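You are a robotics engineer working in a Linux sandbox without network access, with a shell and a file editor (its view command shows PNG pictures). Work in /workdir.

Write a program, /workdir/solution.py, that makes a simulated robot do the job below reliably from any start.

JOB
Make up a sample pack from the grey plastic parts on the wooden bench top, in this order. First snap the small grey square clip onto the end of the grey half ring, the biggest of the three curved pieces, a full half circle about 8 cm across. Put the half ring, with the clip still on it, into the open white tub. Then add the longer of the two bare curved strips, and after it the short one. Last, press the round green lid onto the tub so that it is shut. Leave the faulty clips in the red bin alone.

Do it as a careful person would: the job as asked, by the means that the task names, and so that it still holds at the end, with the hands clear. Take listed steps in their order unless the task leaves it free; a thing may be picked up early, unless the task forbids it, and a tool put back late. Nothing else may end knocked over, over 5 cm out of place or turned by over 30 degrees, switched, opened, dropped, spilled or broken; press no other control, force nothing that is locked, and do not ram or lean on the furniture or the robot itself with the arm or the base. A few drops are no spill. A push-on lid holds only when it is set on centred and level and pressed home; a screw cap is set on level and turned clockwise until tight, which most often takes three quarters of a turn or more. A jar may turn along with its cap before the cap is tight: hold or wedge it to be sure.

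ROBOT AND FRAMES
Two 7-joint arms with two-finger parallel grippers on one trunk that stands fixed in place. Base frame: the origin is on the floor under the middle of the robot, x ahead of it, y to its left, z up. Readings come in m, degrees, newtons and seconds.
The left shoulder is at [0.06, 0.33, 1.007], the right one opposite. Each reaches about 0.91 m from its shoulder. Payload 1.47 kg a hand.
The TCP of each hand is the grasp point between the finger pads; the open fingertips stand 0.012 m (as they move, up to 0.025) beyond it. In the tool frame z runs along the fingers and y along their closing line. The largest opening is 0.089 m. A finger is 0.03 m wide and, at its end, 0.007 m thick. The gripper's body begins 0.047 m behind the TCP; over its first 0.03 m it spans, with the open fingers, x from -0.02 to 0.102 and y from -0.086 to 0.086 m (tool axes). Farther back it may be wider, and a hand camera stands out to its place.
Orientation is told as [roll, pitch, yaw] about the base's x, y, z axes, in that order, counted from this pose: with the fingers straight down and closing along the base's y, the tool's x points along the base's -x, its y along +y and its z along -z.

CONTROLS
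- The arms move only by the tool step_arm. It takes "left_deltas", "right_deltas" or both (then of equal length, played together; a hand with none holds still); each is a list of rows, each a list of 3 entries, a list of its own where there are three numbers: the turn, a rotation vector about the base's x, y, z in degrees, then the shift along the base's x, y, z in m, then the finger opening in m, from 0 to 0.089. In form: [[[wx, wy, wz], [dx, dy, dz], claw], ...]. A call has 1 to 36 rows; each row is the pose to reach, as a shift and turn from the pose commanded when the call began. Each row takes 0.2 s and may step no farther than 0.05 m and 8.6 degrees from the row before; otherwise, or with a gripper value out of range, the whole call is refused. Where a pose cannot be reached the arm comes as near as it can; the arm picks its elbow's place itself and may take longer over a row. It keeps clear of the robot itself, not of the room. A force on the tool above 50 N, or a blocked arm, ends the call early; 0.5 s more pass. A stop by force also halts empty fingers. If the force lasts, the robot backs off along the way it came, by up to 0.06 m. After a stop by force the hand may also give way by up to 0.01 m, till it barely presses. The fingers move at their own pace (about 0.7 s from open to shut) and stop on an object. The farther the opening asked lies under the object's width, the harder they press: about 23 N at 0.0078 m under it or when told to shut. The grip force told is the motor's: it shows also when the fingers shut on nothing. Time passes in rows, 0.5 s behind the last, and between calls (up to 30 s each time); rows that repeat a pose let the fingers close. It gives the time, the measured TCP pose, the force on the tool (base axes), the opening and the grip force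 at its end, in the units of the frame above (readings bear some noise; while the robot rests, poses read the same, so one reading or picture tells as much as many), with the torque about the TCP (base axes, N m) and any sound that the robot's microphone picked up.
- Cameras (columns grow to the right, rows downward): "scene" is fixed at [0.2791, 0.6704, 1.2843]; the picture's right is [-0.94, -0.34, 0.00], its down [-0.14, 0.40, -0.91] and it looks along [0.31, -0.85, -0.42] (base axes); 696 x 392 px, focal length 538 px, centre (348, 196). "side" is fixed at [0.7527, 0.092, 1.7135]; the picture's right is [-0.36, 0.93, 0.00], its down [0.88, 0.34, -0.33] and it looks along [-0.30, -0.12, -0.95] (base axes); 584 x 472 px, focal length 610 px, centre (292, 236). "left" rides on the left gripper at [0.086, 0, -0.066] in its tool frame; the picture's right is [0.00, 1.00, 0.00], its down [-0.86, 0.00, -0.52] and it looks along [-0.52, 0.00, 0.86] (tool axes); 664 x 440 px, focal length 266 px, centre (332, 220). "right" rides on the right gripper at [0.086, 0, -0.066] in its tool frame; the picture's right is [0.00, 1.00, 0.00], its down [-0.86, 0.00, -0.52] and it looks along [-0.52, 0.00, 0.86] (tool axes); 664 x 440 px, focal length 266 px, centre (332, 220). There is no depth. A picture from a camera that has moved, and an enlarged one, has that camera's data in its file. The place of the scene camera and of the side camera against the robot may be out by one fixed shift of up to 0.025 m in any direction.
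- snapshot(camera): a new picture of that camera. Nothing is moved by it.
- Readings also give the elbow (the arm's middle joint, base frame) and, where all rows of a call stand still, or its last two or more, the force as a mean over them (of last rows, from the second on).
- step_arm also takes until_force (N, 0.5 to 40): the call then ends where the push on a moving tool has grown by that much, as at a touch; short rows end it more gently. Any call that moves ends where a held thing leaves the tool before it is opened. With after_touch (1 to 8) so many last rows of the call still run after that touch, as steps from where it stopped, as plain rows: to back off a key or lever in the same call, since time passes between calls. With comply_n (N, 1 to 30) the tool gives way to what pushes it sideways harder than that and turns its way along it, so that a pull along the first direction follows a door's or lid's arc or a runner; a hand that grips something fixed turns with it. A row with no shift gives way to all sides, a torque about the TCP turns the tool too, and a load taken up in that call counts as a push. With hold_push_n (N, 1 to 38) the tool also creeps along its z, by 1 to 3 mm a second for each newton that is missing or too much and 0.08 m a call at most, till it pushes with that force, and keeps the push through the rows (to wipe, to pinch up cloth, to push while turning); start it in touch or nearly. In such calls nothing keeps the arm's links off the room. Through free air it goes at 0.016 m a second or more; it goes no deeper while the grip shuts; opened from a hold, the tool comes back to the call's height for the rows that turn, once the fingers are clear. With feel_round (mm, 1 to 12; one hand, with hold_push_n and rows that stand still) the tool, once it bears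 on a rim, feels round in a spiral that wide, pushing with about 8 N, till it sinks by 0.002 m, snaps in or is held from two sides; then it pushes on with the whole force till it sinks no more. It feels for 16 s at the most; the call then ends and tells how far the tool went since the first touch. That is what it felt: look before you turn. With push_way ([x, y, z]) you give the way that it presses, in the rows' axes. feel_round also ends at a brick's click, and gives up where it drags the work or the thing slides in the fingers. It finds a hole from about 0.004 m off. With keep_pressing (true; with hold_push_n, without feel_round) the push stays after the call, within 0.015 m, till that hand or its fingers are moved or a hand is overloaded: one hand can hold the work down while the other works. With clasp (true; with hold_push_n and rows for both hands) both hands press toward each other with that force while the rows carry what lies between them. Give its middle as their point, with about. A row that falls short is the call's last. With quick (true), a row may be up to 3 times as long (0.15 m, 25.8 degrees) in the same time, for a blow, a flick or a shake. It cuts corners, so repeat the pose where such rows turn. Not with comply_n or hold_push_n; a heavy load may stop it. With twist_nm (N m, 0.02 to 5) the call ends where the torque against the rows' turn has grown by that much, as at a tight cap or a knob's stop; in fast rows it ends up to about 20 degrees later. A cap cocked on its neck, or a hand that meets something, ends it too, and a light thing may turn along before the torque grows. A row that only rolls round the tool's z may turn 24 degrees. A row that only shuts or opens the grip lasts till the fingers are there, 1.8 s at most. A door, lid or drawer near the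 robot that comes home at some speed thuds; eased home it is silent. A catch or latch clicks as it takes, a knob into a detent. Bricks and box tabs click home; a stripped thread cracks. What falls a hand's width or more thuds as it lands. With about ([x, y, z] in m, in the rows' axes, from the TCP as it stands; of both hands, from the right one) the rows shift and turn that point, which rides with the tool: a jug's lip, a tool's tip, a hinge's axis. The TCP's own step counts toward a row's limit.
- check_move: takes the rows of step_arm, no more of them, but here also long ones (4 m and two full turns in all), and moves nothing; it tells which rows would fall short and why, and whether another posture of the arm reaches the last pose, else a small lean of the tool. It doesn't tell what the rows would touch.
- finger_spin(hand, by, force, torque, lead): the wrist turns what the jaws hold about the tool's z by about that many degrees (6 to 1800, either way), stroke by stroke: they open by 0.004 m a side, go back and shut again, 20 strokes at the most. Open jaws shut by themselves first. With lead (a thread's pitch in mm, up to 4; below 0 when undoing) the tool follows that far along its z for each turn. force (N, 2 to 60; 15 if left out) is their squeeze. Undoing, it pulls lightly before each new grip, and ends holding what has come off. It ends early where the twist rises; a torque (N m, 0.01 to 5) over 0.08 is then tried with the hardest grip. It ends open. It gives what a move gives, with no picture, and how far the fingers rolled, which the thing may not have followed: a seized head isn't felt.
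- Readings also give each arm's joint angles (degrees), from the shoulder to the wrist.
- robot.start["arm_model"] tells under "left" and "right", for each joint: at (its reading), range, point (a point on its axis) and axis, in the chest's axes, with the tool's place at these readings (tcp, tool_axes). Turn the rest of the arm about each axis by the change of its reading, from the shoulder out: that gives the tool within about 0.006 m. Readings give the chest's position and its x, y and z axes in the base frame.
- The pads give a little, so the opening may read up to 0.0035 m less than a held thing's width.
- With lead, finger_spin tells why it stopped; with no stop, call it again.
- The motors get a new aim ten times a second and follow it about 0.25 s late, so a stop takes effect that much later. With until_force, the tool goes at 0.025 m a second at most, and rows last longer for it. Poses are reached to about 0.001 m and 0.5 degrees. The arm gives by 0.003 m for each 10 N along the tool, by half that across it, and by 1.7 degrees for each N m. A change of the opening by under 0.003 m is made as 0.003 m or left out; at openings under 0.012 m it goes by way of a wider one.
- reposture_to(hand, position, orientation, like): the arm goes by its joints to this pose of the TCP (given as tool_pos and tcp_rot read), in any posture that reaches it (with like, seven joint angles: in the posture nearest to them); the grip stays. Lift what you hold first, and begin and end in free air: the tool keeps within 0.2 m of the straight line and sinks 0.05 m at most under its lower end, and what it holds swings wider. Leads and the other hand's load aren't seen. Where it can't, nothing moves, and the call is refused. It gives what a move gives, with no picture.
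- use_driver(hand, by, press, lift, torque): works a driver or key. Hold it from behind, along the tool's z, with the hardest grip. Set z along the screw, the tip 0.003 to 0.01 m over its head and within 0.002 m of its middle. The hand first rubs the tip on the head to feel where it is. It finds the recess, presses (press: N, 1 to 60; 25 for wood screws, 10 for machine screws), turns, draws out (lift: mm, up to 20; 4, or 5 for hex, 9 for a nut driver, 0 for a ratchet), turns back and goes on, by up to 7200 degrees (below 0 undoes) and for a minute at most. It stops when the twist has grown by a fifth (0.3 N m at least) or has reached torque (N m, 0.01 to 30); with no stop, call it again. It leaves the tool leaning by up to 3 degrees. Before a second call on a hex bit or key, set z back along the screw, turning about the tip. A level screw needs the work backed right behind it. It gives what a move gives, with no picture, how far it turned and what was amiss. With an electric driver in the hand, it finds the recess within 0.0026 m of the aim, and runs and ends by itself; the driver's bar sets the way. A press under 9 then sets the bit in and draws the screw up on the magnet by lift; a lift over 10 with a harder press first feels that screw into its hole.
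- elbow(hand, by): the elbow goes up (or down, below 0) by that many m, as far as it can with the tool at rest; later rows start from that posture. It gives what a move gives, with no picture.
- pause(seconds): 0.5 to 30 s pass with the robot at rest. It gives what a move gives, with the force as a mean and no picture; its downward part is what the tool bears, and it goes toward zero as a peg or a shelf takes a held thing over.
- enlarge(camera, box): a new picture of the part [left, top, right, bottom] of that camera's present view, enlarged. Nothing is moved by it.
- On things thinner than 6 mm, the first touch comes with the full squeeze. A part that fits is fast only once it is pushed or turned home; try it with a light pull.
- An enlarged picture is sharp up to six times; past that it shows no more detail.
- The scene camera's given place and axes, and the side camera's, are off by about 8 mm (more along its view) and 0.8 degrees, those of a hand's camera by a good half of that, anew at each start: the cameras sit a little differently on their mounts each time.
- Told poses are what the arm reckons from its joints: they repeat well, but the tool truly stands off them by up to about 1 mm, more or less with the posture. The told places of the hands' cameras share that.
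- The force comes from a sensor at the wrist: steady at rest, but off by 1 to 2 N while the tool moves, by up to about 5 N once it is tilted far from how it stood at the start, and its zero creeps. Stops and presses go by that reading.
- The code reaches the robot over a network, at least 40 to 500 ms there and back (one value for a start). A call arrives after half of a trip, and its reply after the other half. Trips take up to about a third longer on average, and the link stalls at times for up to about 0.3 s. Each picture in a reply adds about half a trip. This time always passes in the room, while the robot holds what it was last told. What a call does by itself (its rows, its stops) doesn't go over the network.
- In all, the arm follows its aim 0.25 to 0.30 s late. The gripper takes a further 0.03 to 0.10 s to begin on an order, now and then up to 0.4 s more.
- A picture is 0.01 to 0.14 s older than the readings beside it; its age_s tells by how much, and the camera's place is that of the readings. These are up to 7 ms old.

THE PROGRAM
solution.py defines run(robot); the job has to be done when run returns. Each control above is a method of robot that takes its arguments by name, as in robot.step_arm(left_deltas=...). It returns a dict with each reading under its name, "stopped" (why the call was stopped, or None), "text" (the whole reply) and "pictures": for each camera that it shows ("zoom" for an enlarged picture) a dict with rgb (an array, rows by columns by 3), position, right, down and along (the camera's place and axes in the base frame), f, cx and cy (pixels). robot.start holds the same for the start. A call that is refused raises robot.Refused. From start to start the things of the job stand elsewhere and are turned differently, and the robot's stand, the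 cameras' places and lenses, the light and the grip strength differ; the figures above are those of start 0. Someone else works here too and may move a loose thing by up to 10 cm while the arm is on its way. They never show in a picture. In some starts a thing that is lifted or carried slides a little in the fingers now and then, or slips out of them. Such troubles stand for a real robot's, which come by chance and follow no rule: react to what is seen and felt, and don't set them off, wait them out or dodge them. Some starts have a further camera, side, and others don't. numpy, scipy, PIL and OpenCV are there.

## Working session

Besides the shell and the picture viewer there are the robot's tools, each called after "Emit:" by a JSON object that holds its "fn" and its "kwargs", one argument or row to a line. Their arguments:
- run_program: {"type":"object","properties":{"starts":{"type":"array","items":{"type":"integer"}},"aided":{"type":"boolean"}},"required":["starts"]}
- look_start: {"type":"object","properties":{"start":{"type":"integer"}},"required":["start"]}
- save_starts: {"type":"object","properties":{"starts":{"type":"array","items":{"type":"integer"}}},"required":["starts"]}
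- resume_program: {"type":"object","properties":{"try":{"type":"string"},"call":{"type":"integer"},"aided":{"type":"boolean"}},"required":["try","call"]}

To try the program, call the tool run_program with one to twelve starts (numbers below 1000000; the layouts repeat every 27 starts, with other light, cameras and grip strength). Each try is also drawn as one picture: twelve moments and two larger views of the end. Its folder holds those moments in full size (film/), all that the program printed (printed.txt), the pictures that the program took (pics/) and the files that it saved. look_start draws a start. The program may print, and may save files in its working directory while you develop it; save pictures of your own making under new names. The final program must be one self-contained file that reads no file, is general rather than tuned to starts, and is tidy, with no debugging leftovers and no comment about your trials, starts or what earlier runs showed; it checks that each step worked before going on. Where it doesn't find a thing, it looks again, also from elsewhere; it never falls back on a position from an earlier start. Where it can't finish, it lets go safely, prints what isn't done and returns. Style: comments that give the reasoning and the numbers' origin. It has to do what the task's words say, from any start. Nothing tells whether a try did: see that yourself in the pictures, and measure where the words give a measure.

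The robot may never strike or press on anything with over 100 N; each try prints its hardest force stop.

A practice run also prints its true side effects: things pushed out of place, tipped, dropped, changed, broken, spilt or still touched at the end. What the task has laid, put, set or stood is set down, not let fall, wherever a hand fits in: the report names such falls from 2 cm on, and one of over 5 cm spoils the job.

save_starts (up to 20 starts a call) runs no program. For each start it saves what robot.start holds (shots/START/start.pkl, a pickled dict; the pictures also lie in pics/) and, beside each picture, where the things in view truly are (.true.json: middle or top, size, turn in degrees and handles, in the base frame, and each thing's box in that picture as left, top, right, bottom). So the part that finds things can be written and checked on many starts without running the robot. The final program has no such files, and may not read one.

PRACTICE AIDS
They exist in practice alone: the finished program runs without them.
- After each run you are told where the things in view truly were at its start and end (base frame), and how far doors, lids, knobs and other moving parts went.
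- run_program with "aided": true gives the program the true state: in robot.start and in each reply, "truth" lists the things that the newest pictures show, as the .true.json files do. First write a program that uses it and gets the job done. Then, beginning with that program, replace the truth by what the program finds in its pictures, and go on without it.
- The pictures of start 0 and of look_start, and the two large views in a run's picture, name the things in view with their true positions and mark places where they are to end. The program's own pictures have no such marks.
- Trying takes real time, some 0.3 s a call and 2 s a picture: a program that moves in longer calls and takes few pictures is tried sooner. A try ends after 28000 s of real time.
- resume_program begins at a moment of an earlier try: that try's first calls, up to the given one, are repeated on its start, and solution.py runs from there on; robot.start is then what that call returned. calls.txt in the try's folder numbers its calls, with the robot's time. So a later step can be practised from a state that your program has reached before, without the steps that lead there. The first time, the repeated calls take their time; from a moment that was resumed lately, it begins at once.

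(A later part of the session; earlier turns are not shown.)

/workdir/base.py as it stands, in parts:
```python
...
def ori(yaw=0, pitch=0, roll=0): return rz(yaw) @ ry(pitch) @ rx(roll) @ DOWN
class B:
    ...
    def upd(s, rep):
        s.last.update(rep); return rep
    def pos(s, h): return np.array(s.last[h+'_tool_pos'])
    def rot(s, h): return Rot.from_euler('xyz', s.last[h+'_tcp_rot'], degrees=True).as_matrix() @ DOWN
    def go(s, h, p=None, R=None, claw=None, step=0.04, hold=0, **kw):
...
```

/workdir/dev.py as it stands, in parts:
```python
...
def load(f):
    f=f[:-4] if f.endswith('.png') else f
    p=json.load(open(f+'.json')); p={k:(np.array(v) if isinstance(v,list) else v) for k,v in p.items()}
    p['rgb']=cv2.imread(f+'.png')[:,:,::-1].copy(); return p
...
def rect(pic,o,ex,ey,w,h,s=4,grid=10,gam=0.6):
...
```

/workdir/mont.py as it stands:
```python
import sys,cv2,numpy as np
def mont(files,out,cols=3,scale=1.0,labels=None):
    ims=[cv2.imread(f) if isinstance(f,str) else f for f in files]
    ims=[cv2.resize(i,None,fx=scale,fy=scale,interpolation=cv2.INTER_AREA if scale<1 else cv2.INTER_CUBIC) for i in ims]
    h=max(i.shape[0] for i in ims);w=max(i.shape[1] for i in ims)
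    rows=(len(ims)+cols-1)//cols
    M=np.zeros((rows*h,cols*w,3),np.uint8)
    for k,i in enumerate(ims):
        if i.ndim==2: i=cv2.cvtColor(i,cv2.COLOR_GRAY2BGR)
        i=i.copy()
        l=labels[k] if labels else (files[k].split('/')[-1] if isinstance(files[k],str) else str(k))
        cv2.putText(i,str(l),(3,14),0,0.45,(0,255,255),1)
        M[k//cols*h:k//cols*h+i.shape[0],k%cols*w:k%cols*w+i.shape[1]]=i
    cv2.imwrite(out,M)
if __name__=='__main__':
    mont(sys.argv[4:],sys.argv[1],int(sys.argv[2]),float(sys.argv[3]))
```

View /workdir/v/a.png

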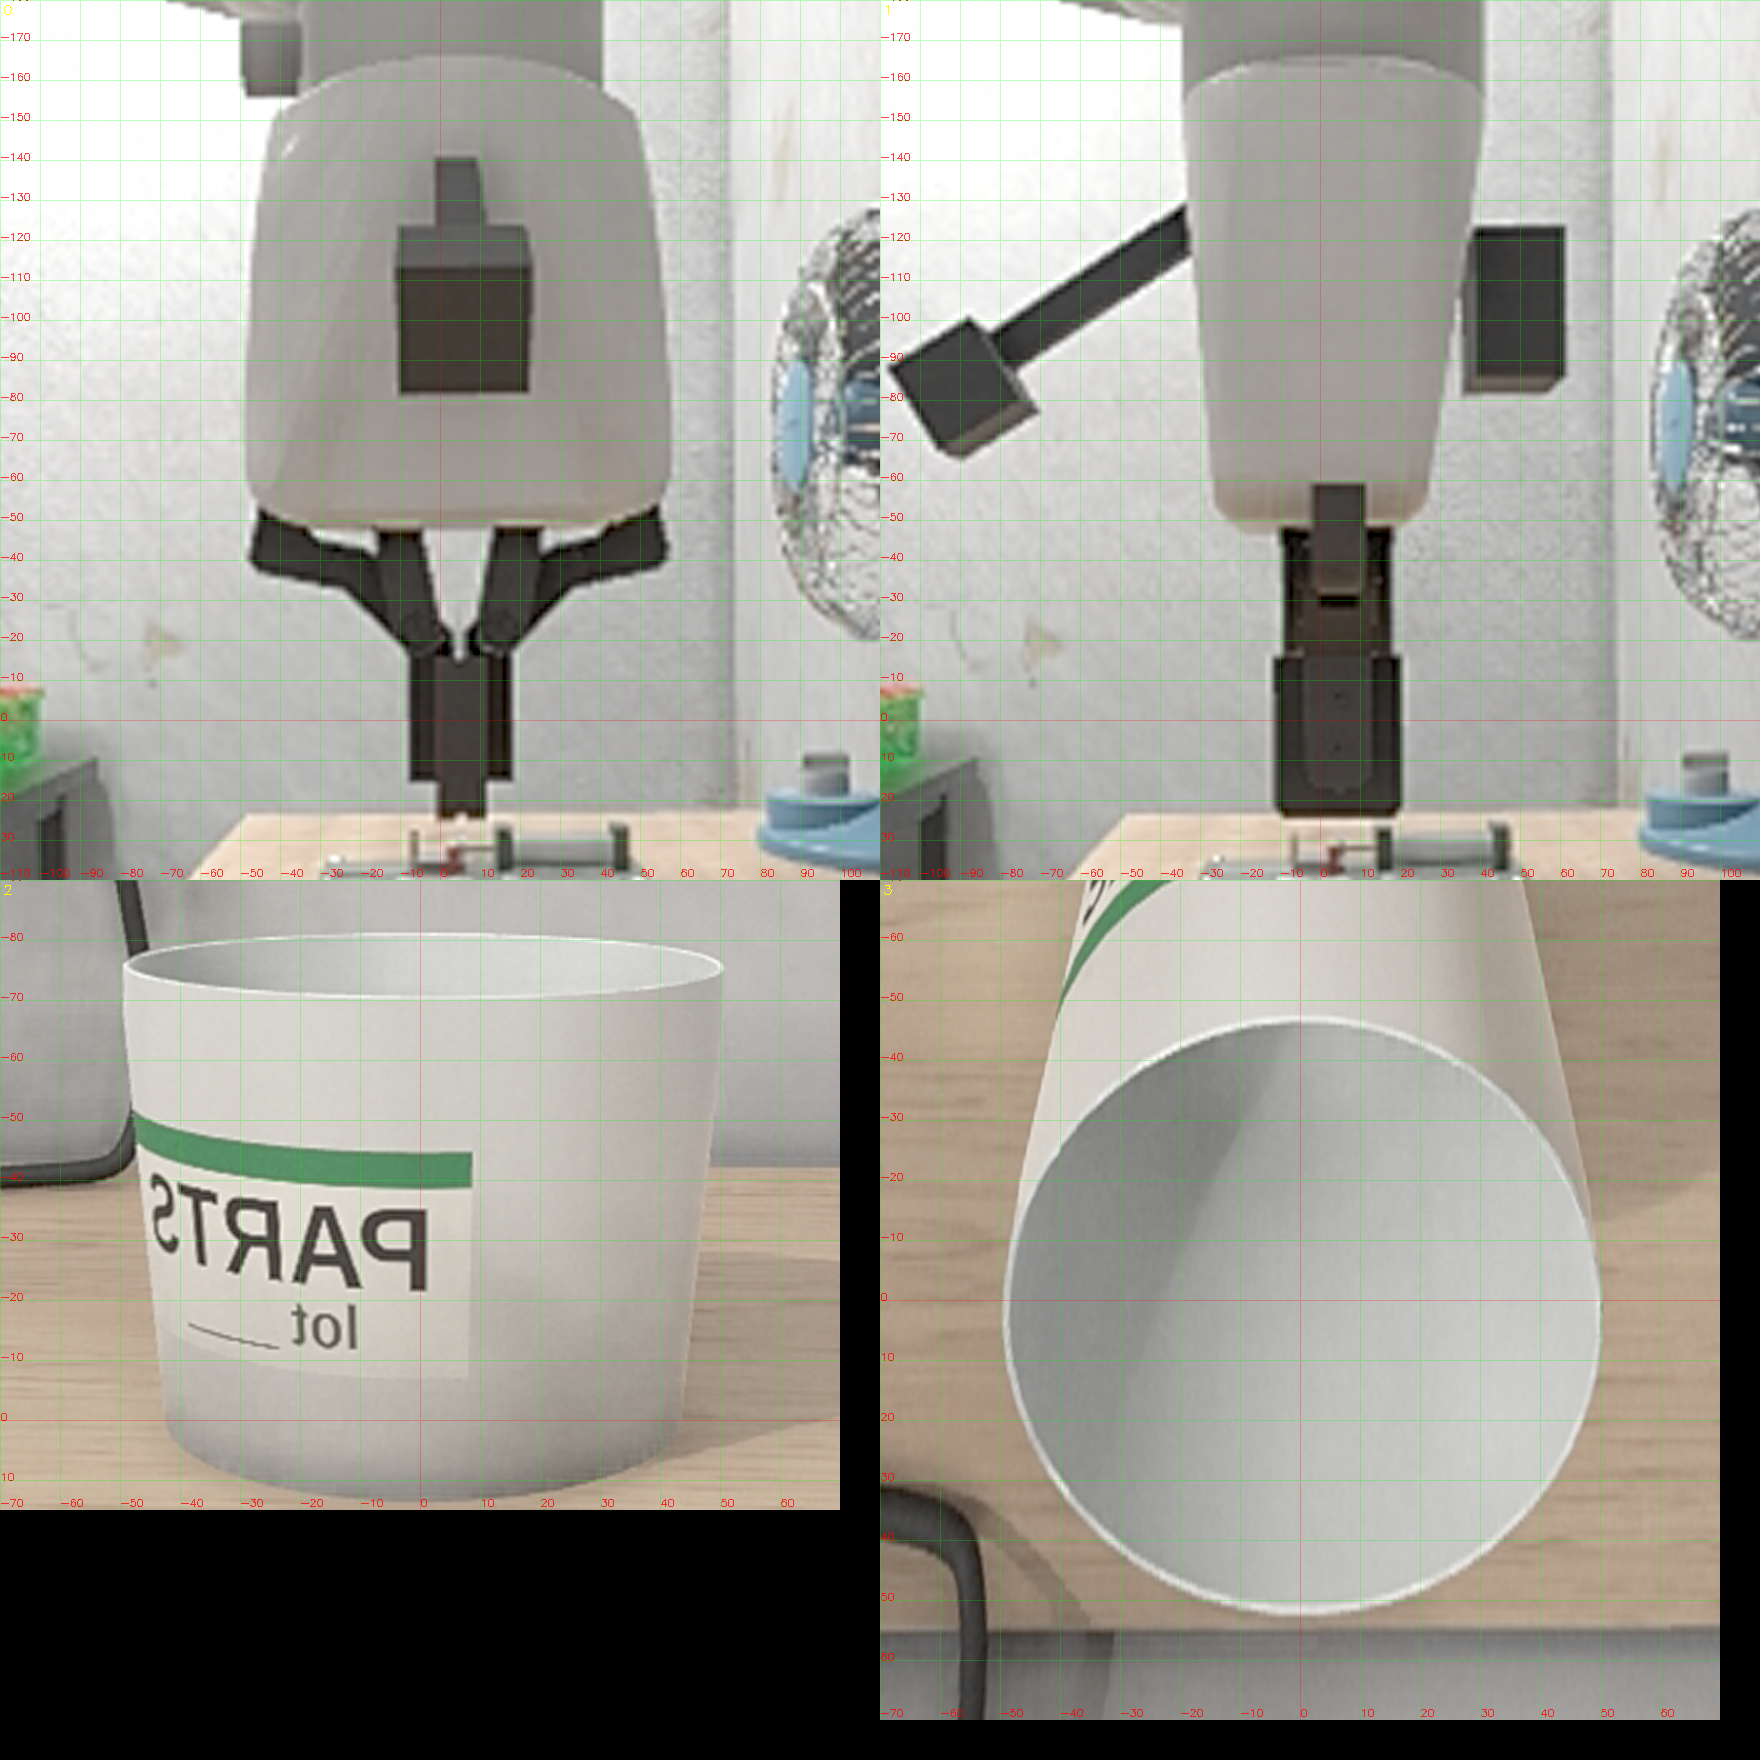

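```bash
cd /workdir; python3 -c "
from dev import *
from mont import mont
d='runs/004_start1/pics/'
mont([rect(load(d+'035_zoom'),[0.662,0.145,0.827],[0,1,0],[1,0,0],(-40,40),(-45,45),10,5),rect(load(d+'042_zoom'),[0.647,0.215,0.827],[0,1,0],[1,0,0],(-40,40),(-30,30),10,5),rect(load(d+'046_zoom'),[0.556,0.021,0.827],[0,1,0],[1,0,0],(-30,30),(-30,30),10,5),rect(load(d+'016_zoom'),[0.63,-0.047,0.8243],[0,1,0],[1,0,0],(-12,12),(-12,12),35,1)],'v/a.png',2)
"
cat > e1.py <<'E'
def settle(b,h,p,R,n=4,tol=0.00015):
    for i in range(n):
        rep=b.go(h,p,R,hold=1)
        e=np.linalg.norm(b.pos(h)-p); a=np.degrees(Rot.from_matrix(b.rot(h)@R.T).magnitude())
        if e<tol and a<0.2: break
def run(robot):
    b = B(robot)
    clip = np.array([0.63,-0.047,0.822])
    b.go('right', [0.55,-0.1,0.95], ori(-45),claw=0.03)
    p=np.array([0.63,-0.057,0.87])
    b.go('right', p, ori(-90))
    for i in range(3):
        rep=b.upd(robot.pause(seconds=0.5)); print(rep['right_tool_pos'],rep['right_tcp_rot'])
    settle(b,'right',p,ori(-90))
    for d in ([0.0002,0,0],[0.0002,0,0],[-0.0002,0,0],[-0.0002,0,0],[0,0.0002,0],[0,0.0002,0],[0,-0.0003,0],[0,0,0.0002],[0,0,-0.0002],[0,0,-0.0002]):
        rep=b.upd(robot.step_arm(right_deltas=[[[0,0,0],d,0.03]])); print(d,rep['right_tool_pos'],rep['right_tcp_rot'])
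        rep=b.upd(robot.pause(seconds=0.5)); print('   ',rep['right_tool_pos'],rep['right_tcp_rot'])
E
cat base.py e1.py > solution.py
```

```text
(no output)
```

Emit:
{"fn": "run_program", "kwargs": {
  "starts": [1]
}}

```text
start 1: the program ran to its end; ended at 35 s after 29 calls; force stops 0; side effects: none; picture: runs/006_start1/film.png
truly, at the start (base frame, m): half ring middle [0.662, 0.145, 0.824], turned -103.0 degrees; packing tub middle [0.842, -0.281, 0.858], turned -58.0 degrees; long curved strip middle [0.647, 0.215, 0.824], turned -168.0 degrees; short curved strip middle [0.556, 0.021, 0.824], turned -154.0 degrees; tub lid middle [0.54, -0.22, 0.824], turned 180.0 degrees; rubber stamp middle [0.518, 0.34, 0.859], turned -85.0 degrees; gauge block middle [0.548, -0.37, 0.83], turned -90.0 degrees; grey clip middle [0.63, -0.047, 0.822], turned 180.0 degrees
truly, at the end (base frame, m): half ring middle [0.662, 0.145, 0.824], turned -103.0 degrees; packing tub middle [0.842, -0.281, 0.858], turned -58.0 degrees; long curved strip middle [0.647, 0.215, 0.824], turned -168.0 degrees; short curved strip middle [0.556, 0.021, 0.824], turned -154.0 degrees; grey clip middle [0.63, -0.047, 0.822], turned 180.0 degrees; tub lid middle [0.54, -0.22, 0.824], turned 180.0 degrees; blue sorting bin middle [0.848, -0.03, 0.857], turned -90.0 degrees; yellow sorting bin middle [0.848, 0.1, 0.857], turned -90.0 degrees; gauge block middle [0.548, -0.37, 0.83], turned -90.0 degrees; half-moulded clip middle [0.831, 0.221, 0.826], turned -80.0 degrees; red reject bin middle [0.848, 0.23, 0.857], turned -90.0 degrees; rubber stamp middle [0.518, 0.34, 0.859], turned -85.0 degrees; bottom second parts cabinet drawer middle [0.963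, -0.022, 1.149], slid to 0.0 (shut 0.0, open 0.125); bottom third parts cabinet drawer middle [0.963, -0.119, 1.149], slid to 0.0 (shut 0.0, open 0.125); red peak marker middle [0.601, -0.502, 0.839], slid to 0.0 (shut 0.0, open 0.025)
truly, parts that move: right packing bench drawer slides from 0 (shut) to 365 (open) mm: 0 at the start, 0 to 0 on the way, 0 at the end; left packing bench drawer slides from 0 (shut) to 365 (open) mm: 0 at the start, 0 to 0 on the way, 0 at the end; red peak marker slides from 0 (shut) to 25 (open) mm: 0 at the start, 0 to 0 on the way, 0 at the end; pull tester fork slides from 0 (shut) to 25 (open) mm: -0 at the start, -0 to -0 on the way, -0 at the end; bottom second parts cabinet drawer slides from 0 (shut) to 125 (open) mm: 0 at the start, 0 to 0 on the way, 0 at the end; bottom third parts cabinet drawer slides from 0 (shut) to 125 (open) mm: 0 at the start, 0 to 0 on the way, 0 at the end
right go [ 0.55 -0.1   0.95] -> [0.55, -0.1, 0.9511] [0.1, -0.1, -44.9] F [0.1, 0.0, -0.1] op 0.03 0.0 q [59.9, 17.8, -39.3, 101.5, 12.3, 64.9, -118.4] None []
right go [ 0.63  -0.057  0.87 ] -> [0.6301, -0.0563, 0.8692] [-0.1, 0.1, -90.0] F [-0.3, 1.0, -0.1] op 0.03 0.1 q [53.2, 43.8, -39.8, 80.1, 28.9, 66.5, -80.3] None []
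[0.6301, -0.0565, 0.8697] [0.0, 0.0, -89.9]
[0.6301, -0.0565, 0.8697] [0.0, 0.0, -89.9]
[0.6301, -0.0565, 0.8697] [0.0, 0.0, -89.9]
right go [ 0.63  -0.057  0.87 ] -> [0.6299, -0.0575, 0.8697] [0.0, 0.0, -89.9] F [-0.3, 0.1, 0.0] op 0.03 0.0 q [53.3, 43.6, -39.8, 80.4, 28.9, 66.4, -80.4] None []
right go [ 0.63  -0.057  0.87 ] -> [0.6299, -0.0575, 0.8697] [0.0, 0.0, -89.9] F [-0.4, 0.1, 0.0] op 0.03 0.1 q [53.3, 43.6, -39.8, 80.4, 28.9, 66.4, -80.4] None []
right go [ 0.63  -0.057  0.87 ] -> [0.6302, -0.0562, 0.8695] [0.0, 0.0, -90.4] F [-0.2, -0.1, 0.1] op 0.03 0.1 q [53.3, 43.7, -39.9, 80.2, 28.9, 66.4, -79.8] None []
right go [ 0.63  -0.057  0.87 ] -> [0.6297, -0.0574, 0.8705] [0.0, 0.0, -89.9] F [-0.1, 0.3, 0.4] op 0.03 0.1 q [53.3, 43.5, -39.8, 80.3, 28.8, 66.5, -80.3] None []
[0.0002, 0, 0] [0.6297, -0.0573, 0.8705] [0.0, 0.0, -89.9]
    [0.6297, -0.0573, 0.8705] [0.0, 0.0, -89.9]
[0.0002, 0, 0] [0.6297, -0.0573, 0.8705] [0.0, 0.0, -89.9]
    [0.6297, -0.0573, 0.8705] [0.0, 0.0, -89.9]
[-0.0002, 0, 0] [0.6297, -0.0573, 0.8705] [0.0, 0.0, -89.9]
    [0.6297, -0.0573, 0.8705] [0.0, 0.0, -89.9]
[-0.0002, 0, 0] [0.6297, -0.0573, 0.8705] [0.0, 0.0, -89.9]
    [0.6297, -0.0573, 0.8705] [0.0, 0.0, -89.9]
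[0, 0.0002, 0] [0.6297, -0.0573, 0.8705] [0.0, 0.0, -89.9]
    [0.6297, -0.0573, 0.8705] [0.0, 0.0, -89.9]
[0, 0.0002, 0] [0.6296, -0.0558, 0.8706] [0.0, 0.1, -89.9]
    [0.6299, -0.0565, 0.8706] [0.0, 0.0, -89.9]
[0, -0.0003, 0] [0.6299, -0.0574, 0.8705] [0.0, 0.0, -89.9]
    [0.6299, -0.0573, 0.8705] [0.0, 0.0, -89.9]
[0, 0, 0.0002] [0.6299, -0.0573, 0.8705] [0.0, 0.0, -89.9]
    [0.6299, -0.0573, 0.8705] [0.0, 0.0, -89.9]
[0, 0, -0.0002] [0.6299, -0.0573, 0.8705] [0.0, 0.0, -89.9]
    [0.6299, -0.0573, 0.8705] [0.0, 0.0, -89.9]
[0, 0, -0.0002] [0.6299, -0.0573, 0.8705] [0.0, 0.0, -89.9]
    [0.6299, -0.0573, 0.8705] [0.0, 0.0, -89.9]
```

View /workdir/v/a.png

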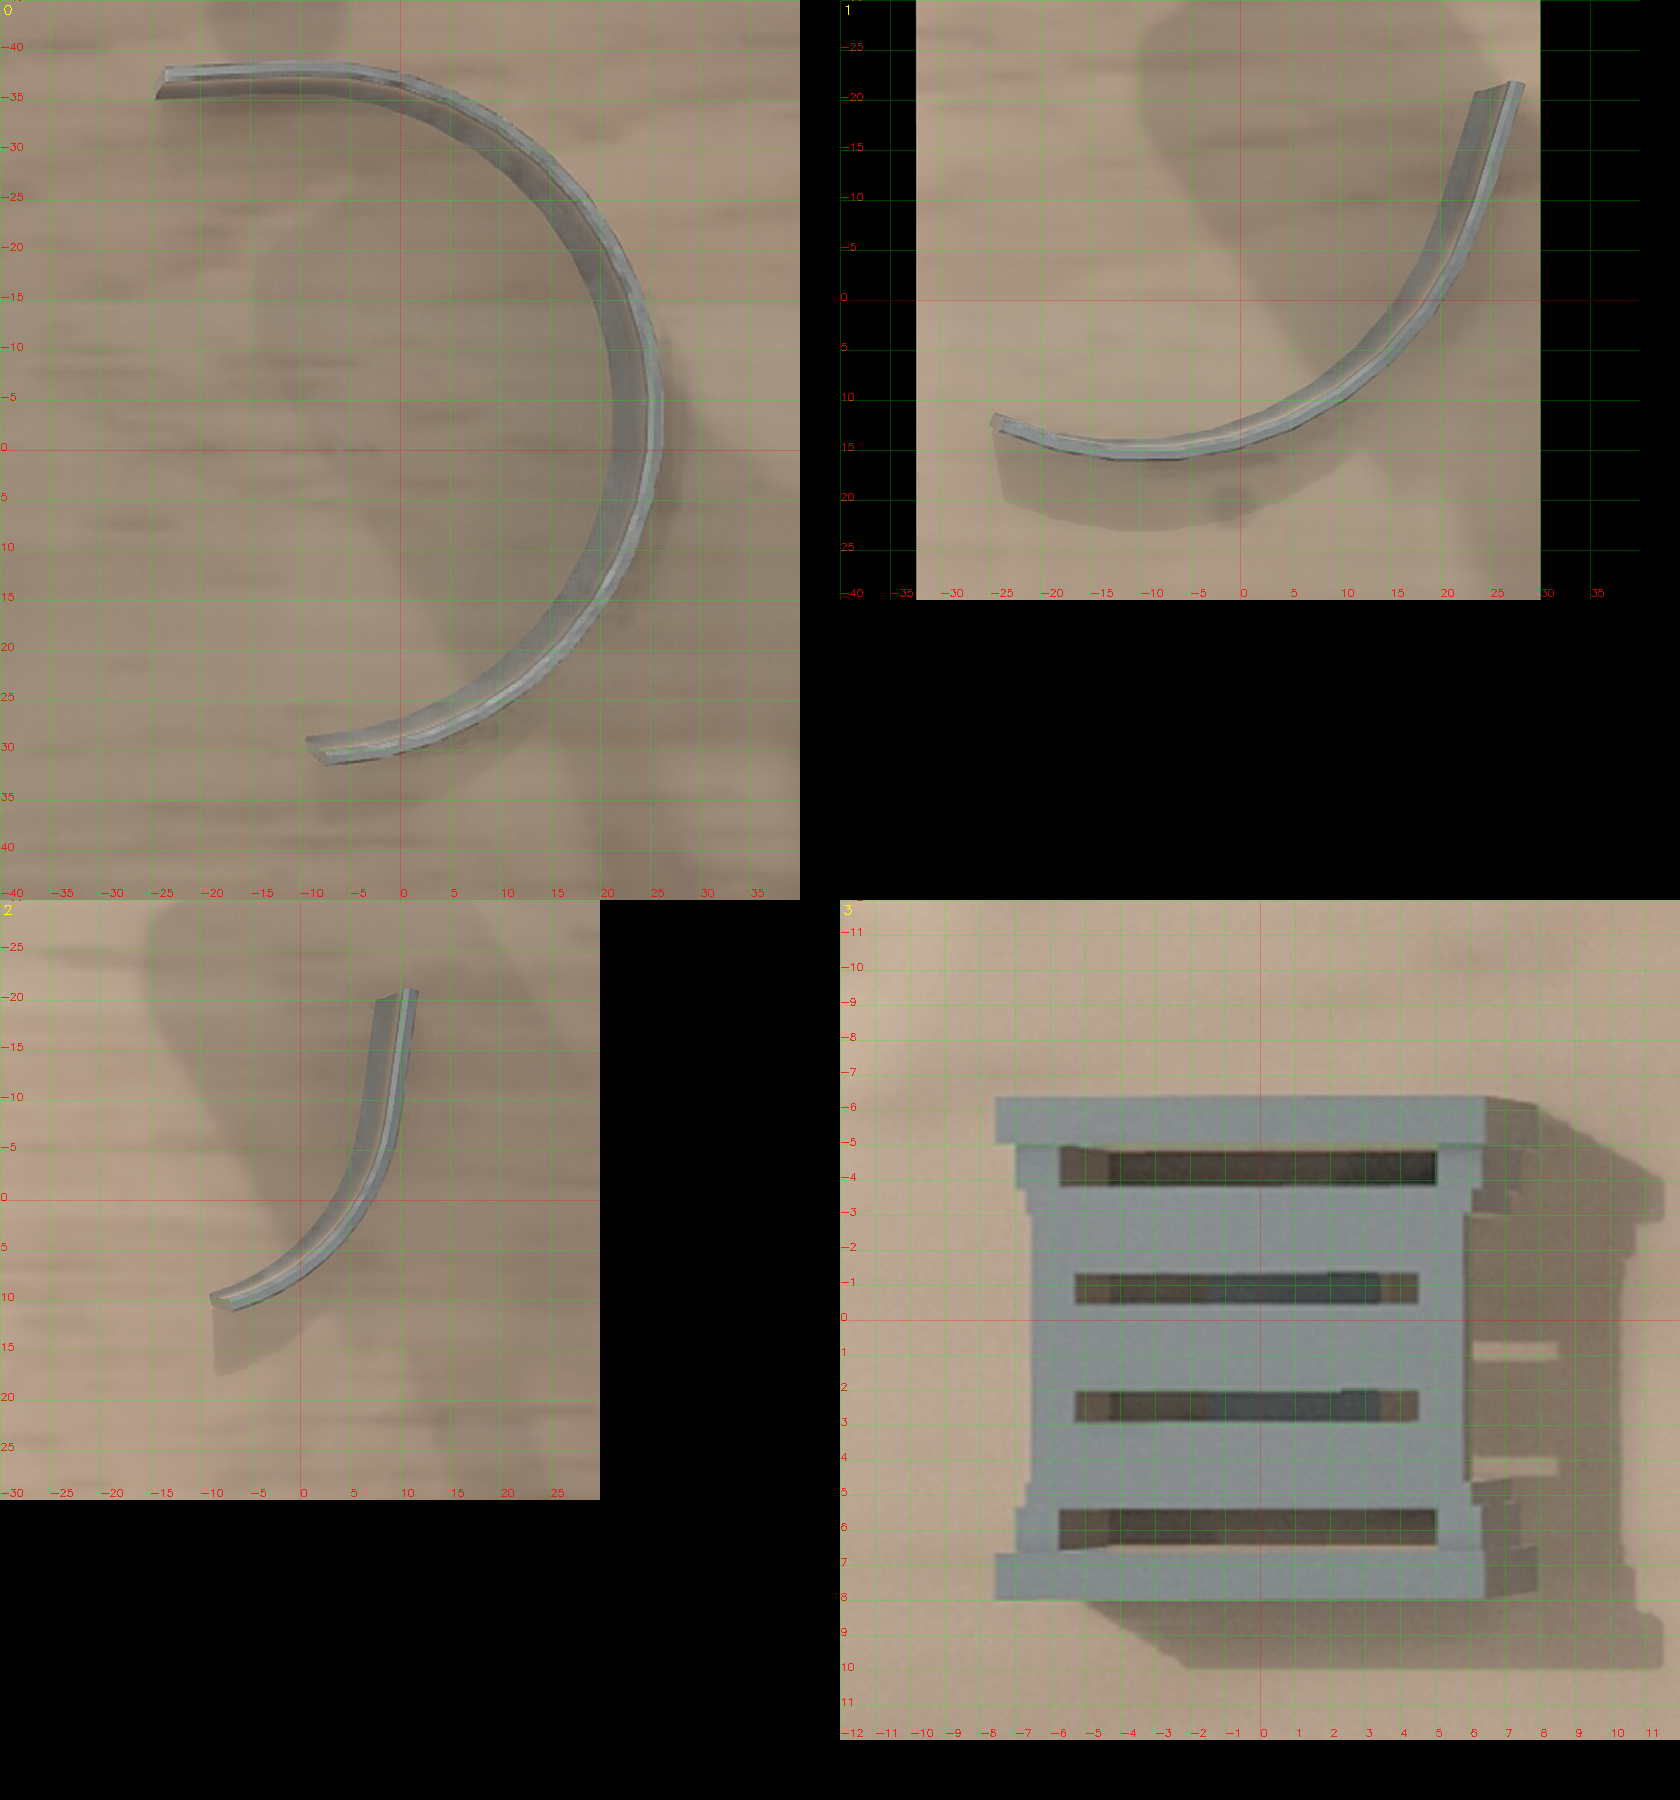

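```bash
cd /workdir; cat > e1.py <<'E'
import io,contextlib
def run(robot):
    b = B(robot)
    b.go('right', [0.55,-0.1,0.95], ori(0),claw=0.03)
    p=np.array([0.62,-0.02,0.92])
    b.go('right', p, ori(0,0,45))
    b.upd(robot.pause(seconds=0.5)); p0=b.pos('right'); c=np.zeros(3)
    def st(d,rows=1,**kw):
        nonlocal c
        d=np.array(d)/1e3
        rep=b.upd(robot.step_arm(right_deltas=[[[0,0,0],list(d*(k+1)/rows),0.03] for k in range(rows)],**kw)); c=c+d
        a=b.pos('right')-p0
        rep=b.upd(robot.pause(seconds=0.5))
        print(np.round(c*1e3,1),np.round(a*1e3,1),np.round((b.pos('right')-p0)*1e3,1),rep['right_tcp_rot'],rep['right_joint angles'])
    for i in range(12): st([0,0.2,0])
    for i in range(12): st([0,-0.2,0])
    for i in range(10): st([0,0,0.2])
    for i in range(10): st([0.2,0,0])
    print('big')
    for i in range(4):
        st([-5,0,0]); st([5,0,0])
    print('slow')
    for i in range(4):
        st([-5,0,0],10); st([5,0,0],10)
    print('until')
    for i in range(4):
        st([-5,0,0],10,until_force=10); st([5,0,0],10,until_force=10)
    print('zero')
    for i in range(4): st([0,0,0])
E
cat base.py e1.py > solution.py
```

```text
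(no output)
```

Emit:
{"fn": "run_program", "kwargs": {
  "starts": [1]
}}

```text
start 1: the program ran to its end; ended at 187 s after 147 calls; force stops 0; side effects: none; picture: runs/007_start1/film.png
truly, at the start (base frame, m): half ring middle [0.662, 0.145, 0.824], turned -103.0 degrees; packing tub middle [0.842, -0.281, 0.858], turned -58.0 degrees; long curved strip middle [0.647, 0.215, 0.824], turned -168.0 degrees; short curved strip middle [0.556, 0.021, 0.824], turned -154.0 degrees; tub lid middle [0.54, -0.22, 0.824], turned 180.0 degrees; rubber stamp middle [0.518, 0.34, 0.859], turned -85.0 degrees; gauge block middle [0.548, -0.37, 0.83], turned -90.0 degrees; grey clip middle [0.63, -0.047, 0.822], turned 180.0 degrees
truly, at the end (base frame, m): half ring middle [0.662, 0.145, 0.824], turned -103.0 degrees; packing tub middle [0.842, -0.281, 0.858], turned -58.0 degrees; long curved strip middle [0.647, 0.215, 0.824], turned -168.0 degrees; short curved strip middle [0.556, 0.021, 0.824], turned -154.0 degrees; grey clip middle [0.63, -0.047, 0.822], turned 180.0 degrees; tub lid middle [0.54, -0.22, 0.824], turned 180.0 degrees; blue sorting bin middle [0.848, -0.03, 0.857], turned -90.0 degrees; yellow sorting bin middle [0.848, 0.1, 0.857], turned -90.0 degrees; half-moulded clip middle [0.831, 0.221, 0.826], turned -80.0 degrees; red reject bin middle [0.848, 0.23, 0.857], turned -90.0 degrees; gauge block middle [0.548, -0.37, 0.83], turned -90.0 degrees; rubber stamp middle [0.518, 0.34, 0.859], turned -85.0 degrees; bottom second parts cabinet drawer middle [0.963, -0.022, 1.149], slid to 0.0 (shut 0.0, open 0.125); bottom left parts cabinet drawer middle [0.963, 0.075, 1.149], slid to 0.0 (shut 0.0, open 0.125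); bottom third parts cabinet drawer middle [0.963, -0.119, 1.149], slid to 0.0 (shut 0.0, open 0.125)
truly, parts that move: right packing bench drawer slides from 0 (shut) to 365 (open) mm: 0 at the start, 0 to 0 on the way, 0 at the end; left packing bench drawer slides from 0 (shut) to 365 (open) mm: 0 at the start, 0 to 0 on the way, 0 at the end; red peak marker slides from 0 (shut) to 25 (open) mm: 0 at the start, 0 to 0 on the way, 0 at the end; pull tester fork slides from 0 (shut) to 25 (open) mm: -0 at the start, -0 to -0 on the way, -0 at the end; bottom second parts cabinet drawer slides from 0 (shut) to 125 (open) mm: 0 at the start, 0 to 0 on the way, 0 at the end; bottom left parts cabinet drawer slides from 0 (shut) to 125 (open) mm: 0 at the start, 0 to 0 on the way, 0 at the end; bottom third parts cabinet drawer slides from 0 (shut) to 125 (open) mm: 0 at the start, 0 to 0 on the way, 0 at the end
 38.4, -162.7]
[-3.  0.  2.] [-2.1 -1.1  1.7] [-2.  -1.1  1.5] [45.1, -0.2, -0.2] [-34.1, 49.6, 66.5, 101.4, -2.2, 37.9, -162.6]
[2. 0. 2.] [ 1.8 -1.4  1.7] [ 1.8 -1.4  2. ] [45.0, -0.2, -0.2] [-33.5, 49.9, 66.1, 100.4, -2.4, 38.4, -162.7]
slow
[-3.  0.  2.] [-2.1 -0.8  2.1] [-2.  -0.8  2. ] [45.1, -0.2, -0.2] [-34.1, 49.5, 66.5, 101.5, -2.3, 37.9, -162.6]
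[2. 0. 2.] [ 2.1 -1.3  1.7] [ 2.1 -1.3  1.9] [45.0, -0.2, -0.2] [-33.5, 50.0, 66.1, 100.3, -2.5, 38.4, -162.6]
[-3.  0.  2.] [-2.4 -0.8  2.2] [-2.4 -0.8  2.1] [45.1, -0.2, -0.2] [-34.1, 49.6, 66.6, 101.5, -2.3, 37.8, -162.5]
[2. 0. 2.] [ 2.3 -1.1  1.8] [ 2.3 -1.1  2. ] [45.0, -0.2, -0.2] [-33.4, 50.1, 66.1, 100.2, -2.6, 38.4, -162.6]
[-3.  0.  2.] [-2.1 -0.7  2. ] [-2.1 -0.7  1.9] [45.1, -0.2, -0.2] [-34.1, 49.6, 66.6, 101.4, -2.4, 37.9, -162.5]
[2. 0. 2.] [ 2.2 -0.8  1.7] [ 2.2 -0.8  1.8] [45.0, -0.2, -0.2] [-33.5, 50.0, 66.1, 100.3, -2.6, 38.4, -162.5]
[-3.  0.  2.] [-2.7 -0.7  2.1] [-2.6 -0.6  2.1] [45.1, -0.2, -0.2] [-34.2, 49.6, 66.6, 101.5, -2.5, 37.8, -162.4]
[2. 0. 2.] [ 2.5 -1.   1.5] [ 2.5 -0.9  1.7] [45.0, -0.2, -0.2] [-33.5, 50.1, 66.1, 100.2, -2.7, 38.4, -162.5]
until
[-3.  0.  2.] [-2.1 -0.8  2.1] [-2.  -0.8  2.1] [45.1, -0.2, -0.2] [-34.1, 49.7, 66.6, 101.4, -2.5, 37.9, -162.4]
[2. 0. 2.] [ 2.7 -0.9  1.7] [ 2.7 -0.9  1.8] [45.0, -0.2, -0.2] [-33.4, 50.2, 66.1, 100.1, -2.8, 38.5, -162.4]
[-3.  0.  2.] [-2.6 -1.2  1.9] [-2.4 -1.   1.7] [45.1, -0.2, -0.2] [-34.2, 49.7, 66.7, 101.5, -2.6, 37.8, -162.4]
[2. 0. 2.] [ 2.3 -1.1  1.7] [ 2.3 -1.1  1.8] [45.0, -0.2, -0.2] [-33.5, 50.2, 66.2, 100.3, -2.8, 38.4, -162.4]
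[-3.  0.  2.] [-1.9 -0.7  2. ] [-1.8 -0.7  2. ] [45.1, -0.2, -0.2] [-34.1, 49.8, 66.6, 101.3, -2.7, 37.9, -162.3]
[2. 0. 2.] [ 2.2 -0.9  1.8] [ 2.1 -0.9  1.9] [45.1, -0.2, -0.2] [-33.5, 50.2, 66.2, 100.2, -2.9, 38.4, -162.3]
[-3.  0.  2.] [-2.1 -1.   1.9] [-2.1 -1.   1.9] [45.1, -0.2, -0.2] [-34.2, 49.8, 66.7, 101.4, -2.7, 37.9, -162.3]
[2. 0. 2.] [ 2.6 -1.2  1.7] [ 2.6 -1.2  1.8] [45.0, -0.2, -0.2] [-33.5, 50.3, 66.2, 100.1, -3.0, 38.5, -162.3]
zero
[2. 0. 2.] [ 2.6 -1.2  1.8] [ 2.6 -1.2  1.8] [45.0, -0.2, -0.2] [-33.5, 50.3, 66.2, 100.1, -3.0, 38.5, -162.3]
[2. 0. 2.] [ 2.6 -1.2  1.8] [ 2.6 -1.2  1.8] [45.1, -0.2, -0.2] [-33.5, 50.3, 66.2, 100.1, -3.0, 38.5, -162.3]
[2. 0. 2.] [ 2.6 -1.2  1.8] [ 2.6 -1.2  1.8] [45.1, -0.2, -0.2] [-33.5, 50.3, 66.2, 100.1, -3.0, 38.5, -162.3]
[2. 0. 2.] [ 2.6 -1.2  1.8] [ 2.6 -1.2  1.8] [45.0, -0.2, -0.2] [-33.5, 50.3, 66.2, 100.1, -3.0, 38.5, -162.3]
```

```bash
cd /workdir; cat $(ls -d runs/* | tail -1)/printed.txt | sed 's/  */ /g' | cut -c1-125
```

```text
right go [ 0.55 -0.1 0.95] -> [0.5504, -0.1002, 0.9503] [-0.1, 0.1, 0.0] F [-0.3, 0.1, 0.1] op 0.03 0.0 q [63.9, 19.4, -44.3,
right go [ 0.62 -0.02 0.92] -> [0.6192, -0.0189, 0.9199] [45.1, -0.2, -0.1] F [0.2, 0.0, 0.2] op 0.03 0.1 q [-25.8, 40.4, 54.
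[0. 0.2 0. ] [ 0.8 -0.9 0. ] [ 0.7 -0.8 0. ] [45.1, -0.2, -0.1] [-26.7, 41.3, 55.8, 100.4, 15.3, 39.1, -174.1]
[0. 0.4 0. ] [ 0.8 -0.7 0.4] [ 0.8 -0.8 0. ] [45.1, -0.2, -0.1] [-27.5, 42.2, 57.0, 100.4, 13.5, 38.9, -173.0]
[0. 0.6 0. ] [ 0.5 -0.5 0. ] [ 0.4 -0.4 0. ] [45.1, -0.2, -0.1] [-28.5, 43.1, 58.4, 100.6, 11.5, 38.6, -171.7]
[0. 0.8 0. ] [ 0.7 -0.6 0.3] [ 0.5 -0.4 0. ] [45.1, -0.2, -0.1] [-29.2, 44.0, 59.5, 100.6, 9.7, 38.4, -170.5]
[0. 1. 0.] [0. 0.1 0. ] [ 0. -0.2 -0.2] [45.1, -0.2, -0.1] [-30.0, 44.8, 60.5, 100.7, 7.9, 38.2, -169.4]
[0. 1.2 0. ] [ 0.2 -0.2 0. ] [ 0.1 -0.2 -0.2] [45.1, -0.2, -0.1] [-30.8, 45.9, 61.8, 100.7, 5.6, 38.1, -167.9]
[0. 1.4 0. ] [0. 0.1 0. ] [ 0.3 0.6 -0.3] [45.1, -0.2, -0.2] [-31.3, 46.9, 62.8, 100.7, 3.8, 38.0, -166.6]
[0. 1.6 0. ] [0.3 1. 0.1] [ 0.5 0.6 -0.3] [45.1, -0.2, -0.2] [-32.1, 48.0, 64.0, 100.7, 1.4, 37.9, -165.1]
[0. 1.8 0. ] [ 0.9 0.5 -0.1] [ 0.8 0.7 -0.3] [45.0, -0.2, -0.2] [-32.7, 48.9, 64.9, 100.7, -0.4, 37.9, -164.0]
[0. 2. 0.] [ 0.7 0.9 -0.1] [ 0.8 0.7 -0.3] [45.0, -0.2, -0.2] [-33.2, 49.9, 65.8, 100.7, -2.2, 37.9, -162.8]
[0. 2.2 0. ] [ 0.8 0.7 -0.3] [ 0.8 0.7 -0.3] [45.0, -0.2, -0.2] [-33.2, 49.9, 65.8, 100.7, -2.2, 37.9, -162.8]
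[0. 2.4 0. ] [ 0.8 1.7 -0.3] [ 0.7 1.7 -0.2] [45.1, -0.2, -0.2] [-33.1, 49.9, 65.8, 100.6, -2.2, 37.9, -162.7]
[0. 2.2 0. ] [ 0.7 1.7 -0.2] [ 0.7 1.7 -0.2] [45.0, -0.2, -0.2] [-33.1, 49.9, 65.8, 100.6, -2.2, 37.9, -162.7]
[0. 2. 0.] [ 0.4 0.5 -0.4] [ 0.5 0.5 -0.4] [45.0, -0.2, -0.2] [-33.3, 49.9, 65.8, 100.7, -2.2, 37.9, -162.8]
[0. 1.8 0. ] [ 0.5 0.5 -0.4] [ 0.5 0.5 -0.4] [45.1, -0.2, -0.2] [-33.3, 49.9, 65.8, 100.7, -2.2, 37.9, -162.8]
[0. 1.6 0. ] [ 0.5 0.5 -0.4] [ 0.5 0.5 -0.4] [45.1, -0.2, -0.2] [-33.3, 49.9, 65.8, 100.7, -2.2, 37.9, -162.8]
[0. 1.4 0. ] [ 0.5 0.5 -0.4] [ 0.5 0.5 -0.4] [45.0, -0.2, -0.2] [-33.3, 49.9, 65.8, 100.7, -2.2, 37.9, -162.8]
[0. 1.2 0. ] [ 0.5 0.5 -0.4] [ 0.5 0.5 -0.4] [45.0, -0.2, -0.2] [-33.3, 49.9, 65.8, 100.7, -2.2, 37.9, -162.8]
[0. 1. 0.] [ 0.5 -0.5 -0.2] [ 0.5 -0.5 -0.3] [45.0, -0.2, -0.2] [-33.4, 49.8, 65.9, 100.7, -2.2, 38.0, -162.9]
[0. 0.8 0. ] [ 0.5 -0.5 -0.3] [ 0.5 -0.5 -0.3] [45.0, -0.2, -0.2] [-33.4, 49.8, 65.9, 100.7, -2.2, 38.0, -162.9]
[0. 0.6 0. ] [ 0.5 -0.5 -0.3] [ 0.5 -0.5 -0.3] [45.1, -0.2, -0.2] [-33.4, 49.8, 65.9, 100.7, -2.2, 38.0, -162.9]
[0. 0.4 0. ] [ 0.5 -0.5 -0.3] [ 0.5 -0.5 -0.3] [45.0, -0.2, -0.2] [-33.4, 49.8, 65.9, 100.7, -2.2, 38.0, -162.9]
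[0. 0.2 0. ] [ 0.5 -0.5 -0.3] [ 0.5 -0.5 -0.3] [45.0, -0.2, -0.2] [-33.4, 49.8, 65.9, 100.7, -2.2, 38.0, -162.9]
[0. 0. 0.] [ 0.2 -1.4 0. ] [ 0.3 -1.4 -0.1] [45.1, -0.2, -0.2] [-33.6, 49.8, 66.0, 100.8, -2.2, 38.0, -162.9]
[0. 0. 0.2] [ 0.3 -1.4 -0.1] [ 0.3 -1.4 -0.1] [45.1, -0.2, -0.2] [-33.6, 49.8, 66.0, 100.8, -2.2, 38.0, -162.9]
[0. 0. 0.4] [ 0.3 -1.4 -0.1] [ 0.3 -1.4 -0.1] [45.0, -0.2, -0.2] [-33.6, 49.8, 66.0, 100.8, -2.2, 38.0, -162.9]
[0. 0. 0.6] [ 0.5 -1.5 1. ] [ 0.6 -1.5 0.9] [45.0, -0.2, -0.2] [-33.6, 49.8, 66.0, 100.8, -2.1, 38.1, -162.9]
[0. 0. 0.8] [ 0.5 -1.5 0.9] [ 0.6 -1.5 0.9] [45.0, -0.2, -0.2] [-33.6, 49.8, 66.0, 100.8, -2.1, 38.1, -162.9]
[0. 0. 1.] [ 0.5 -1.5 0.9] [ 0.6 -1.5 0.9] [45.0, -0.2, -0.2] [-33.6, 49.8, 66.0, 100.8, -2.1, 38.1, -162.9]
[0. 0. 1.2] [ 0.6 -1.5 0.9] [ 0.6 -1.5 0.9] [45.0, -0.2, -0.2] [-33.6, 49.8, 66.0, 100.8, -2.1, 38.1, -162.9]
[0. 0. 1.4] [ 0.6 -1.5 0.9] [ 0.5 -1.5 0.9] [45.0, -0.2, -0.2] [-33.6, 49.8, 66.0, 100.8, -2.1, 38.1, -162.9]
[0. 0. 1.6] [ 0.5 -1.4 2. ] [ 0.5 -1.4 1.9] [45.0, -0.2, -0.2] [-33.7, 49.7, 66.1, 100.7, -2.1, 38.2, -162.8]
[0. 0. 1.8] [ 0.5 -1.4 1.9] [ 0.5 -1.4 1.9] [45.0, -0.2, -0.2] [-33.7, 49.7, 66.1, 100.7, -2.1, 38.2, -162.8]
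[0. 0. 2.] [ 0.5 -1.4 1.9] [ 0.5 -1.4 1.9] [45.0, -0.2, -0.2] [-33.7, 49.7, 66.1, 100.7, -2.1, 38.2, -162.8]
[0.2 0. 2. ] [ 0.5 -1.4 1.9] [ 0.5 -1.4 1.9] [45.0, -0.2, -0.2] [-33.7, 49.7, 66.1, 100.7, -2.1, 38.2, -162.8]
[0.4 0. 2. ] [ 0.6 -1.4 1.9] [ 0.5 -1.4 1.9] [45.0, -0.2, -0.2] [-33.7, 49.7, 66.1, 100.7, -2.1, 38.2, -162.8]
[0.6 0. 2. ] [ 0.5 -1.4 1.9] [ 0.5 -1.4 1.9] [45.0, -0.2, -0.2] [-33.7, 49.7, 66.1, 100.7, -2.1, 38.2, -162.8]
[0.8 0. 2. ] [ 1.4 -1.4 1.7] [ 1.4 -1.4 1.8] [45.0, -0.2, -0.2] [-33.5, 49.8, 66.0, 100.5, -2.2, 38.3, -162.8]
[1. 0. 2.] [ 1.4 -1.4 1.8] [ 1.4 -1.4 1.8] [45.0, -0.2, -0.2] [-33.5, 49.8, 66.0, 100.5, -2.2, 38.3, -162.8]
[1.2 0. 2. ] [ 1.4 -1.3 1.8] [ 1.4 -1.4 1.8] [45.0, -0.2, -0.2] [-33.5, 49.8, 66.0, 100.5, -2.2, 38.3, -162.8]
[1.4 0. 2. ] [ 1.4 -1.4 1.8] [ 1.4 -1.4 1.8] [45.0, -0.2, -0.2] [-33.5, 49.8, 66.0, 100.5, -2.2, 38.3, -162.8]
[1.6 0. 2. ] [ 1.4 -1.4 1.8] [ 1.4 -1.3 1.8] [45.0, -0.2, -0.2] [-33.5, 49.8, 66.0, 100.5, -2.2, 38.3, -162.8]
[1.8 0. 2. ] [ 2.5 -1.5 1.7] [ 2.5 -1.5 1.8] [45.0, -0.2, -0.2] [-33.4, 49.9, 65.9, 100.2, -2.2, 38.5, -162.8]
[2. 0. 2.] [ 2.5 -1.5 1.8] [ 2.5 -1.5 1.8] [45.0, -0.2, -0.2] [-33.4, 49.9, 65.9, 100.2, -2.2, 38.5, -162.8]
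big
[-3. 0. 2.] [-2.3 -1.1 1.7] [-2.3 -1.1 1.6] [45.1, -0.2, -0.2] [-34.1, 49.4, 66.4, 101.5, -2.1, 37.8, -162.8]
[2. 0. 2.] [ 2.6 -1.6 1.5] [ 2.6 -1.5 1.8] [45.0, -0.2, -0.2] [-33.4, 49.9, 65.9, 100.2, -2.3, 38.5, -162.8]
[-3. 0. 2.] [-2.7 -1.2 1.9] [-2.6 -1.2 1.8] [45.1, -0.2, -0.2] [-34.1, 49.4, 66.5, 101.6, -2.1, 37.8, -162.7]
[2. 0. 2.] [ 2.7 -1.5 1.5] [ 2.6 -1.4 1.8] [45.0, -0.2, -0.2] [-33.4, 49.9, 66.0, 100.2, -2.3, 38.5, -162.7]
[-3. 0. 2.] [-2.1 -1.2 2. ] [-2.1 -1.2 1.9] [45.1, -0.2, -0.2] [-34.1, 49.5, 66.4, 101.4, -2.2, 37.9, -162.7]
[2. 0. 2.] [ 1.9 -1.4 1.6] [ 2. -1.4 1.9] [45.0, -0.2, -0.2] [-33.5, 49.9, 66.1, 100.3, -2.4, 38.4, -162.7]
[-3. 0. 2.] [-2.1 -1.1 1.7] [-2. -1.1 1.5] [45.1, -0.2, -0.2] [-34.1, 49.6, 66.5, 101.4, -2.2, 37.9, -162.6]
[2. 0. 2.] [ 1.8 -1.4 1.7] [ 1.8 -1.4 2. ] [45.0, -0.2, -0.2] [-33.5, 49.9, 66.1, 100.4, -2.4, 38.4, -162.7]
slow
[-3. 0. 2.] [-2.1 -0.8 2.1] [-2. -0.8 2. ] [45.1, -0.2, -0.2] [-34.1, 49.5, 66.5, 101.5, -2.3, 37.9, -162.6]
[2. 0. 2.] [ 2.1 -1.3 1.7] [ 2.1 -1.3 1.9] [45.0, -0.2, -0.2] [-33.5, 50.0, 66.1, 100.3, -2.5, 38.4, -162.6]
[-3. 0. 2.] [-2.4 -0.8 2.2] [-2.4 -0.8 2.1] [45.1, -0.2, -0.2] [-34.1, 49.6, 66.6, 101.5, -2.3, 37.8, -162.5]
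[2. 0. 2.] [ 2.3 -1.1 1.8] [ 2.3 -1.1 2. ] [45.0, -0.2, -0.2] [-33.4, 50.1, 66.1, 100.2, -2.6, 38.4, -162.6]
[-3. 0. 2.] [-2.1 -0.7 2. ] [-2.1 -0.7 1.9] [45.1, -0.2, -0.2] [-34.1, 49.6, 66.6, 101.4, -2.4, 37.9, -162.5]
[2. 0. 2.] [ 2.2 -0.8 1.7] [ 2.2 -0.8 1.8] [45.0, -0.2, -0.2] [-33.5, 50.0, 66.1, 100.3, -2.6, 38.4, -162.5]
[-3. 0. 2.] [-2.7 -0.7 2.1] [-2.6 -0.6 2.1] [45.1, -0.2, -0.2] [-34.2, 49.6, 66.6, 101.5, -2.5, 37.8, -162.4]
[2. 0. 2.] [ 2.5 -1. 1.5] [ 2.5 -0.9 1.7] [45.0, -0.2, -0.2] [-33.5, 50.1, 66.1, 100.2, -2.7, 38.4, -162.5]
until
[-3. 0. 2.] [-2.1 -0.8 2.1] [-2. -0.8 2.1] [45.1, -0.2, -0.2] [-34.1, 49.7, 66.6, 101.4, -2.5, 37.9, -162.4]
[2. 0. 2.] [ 2.7 -0.9 1.7] [ 2.7 -0.9 1.8] [45.0, -0.2, -0.2] [-33.4, 50.2, 66.1, 100.1, -2.8, 38.5, -162.4]
[-3. 0. 2.] [-2.6 -1.2 1.9] [-2.4 -1. 1.7] [45.1, -0.2, -0.2] [-34.2, 49.7, 66.7, 101.5, -2.6, 37.8, -162.4]
[2. 0. 2.] [ 2.3 -1.1 1.7] [ 2.3 -1.1 1.8] [45.0, -0.2, -0.2] [-33.5, 50.2, 66.2, 100.3, -2.8, 38.4, -162.4]
[-3. 0. 2.] [-1.9 -0.7 2. ] [-1.8 -0.7 2. ] [45.1, -0.2, -0.2] [-34.1, 49.8, 66.6, 101.3, -2.7, 37.9, -162.3]
[2. 0. 2.] [ 2.2 -0.9 1.8] [ 2.1 -0.9 1.9] [45.1, -0.2, -0.2] [-33.5, 50.2, 66.2, 100.2, -2.9, 38.4, -162.3]
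[-3. 0. 2.] [-2.1 -1. 1.9] [-2.1 -1. 1.9] [45.1, -0.2, -0.2] [-34.2, 49.8, 66.7, 101.4, -2.7, 37.9, -162.3]
[2. 0. 2.] [ 2.6 -1.2 1.7] [ 2.6 -1.2 1.8] [45.0, -0.2, -0.2] [-33.5, 50.3, 66.2, 100.1, -3.0, 38.5, -162.3]
zero
[2. 0. 2.] [ 2.6 -1.2 1.8] [ 2.6 -1.2 1.8] [45.0, -0.2, -0.2] [-33.5, 50.3, 66.2, 100.1, -3.0, 38.5, -162.3]
[2. 0. 2.] [ 2.6 -1.2 1.8] [ 2.6 -1.2 1.8] [45.1, -0.2, -0.2] [-33.5, 50.3, 66.2, 100.1, -3.0, 38.5, -162.3]
[2. 0. 2.] [ 2.6 -1.2 1.8] [ 2.6 -1.2 1.8] [45.1, -0.2, -0.2] [-33.5, 50.3, 66.2, 100.1, -3.0, 38.5, -162.3]
[2. 0. 2.] [ 2.6 -1.2 1.8] [ 2.6 -1.2 1.8] [45.0, -0.2, -0.2] [-33.5, 50.3, 66.2, 100.1, -3.0, 38.5, -162.3]
```

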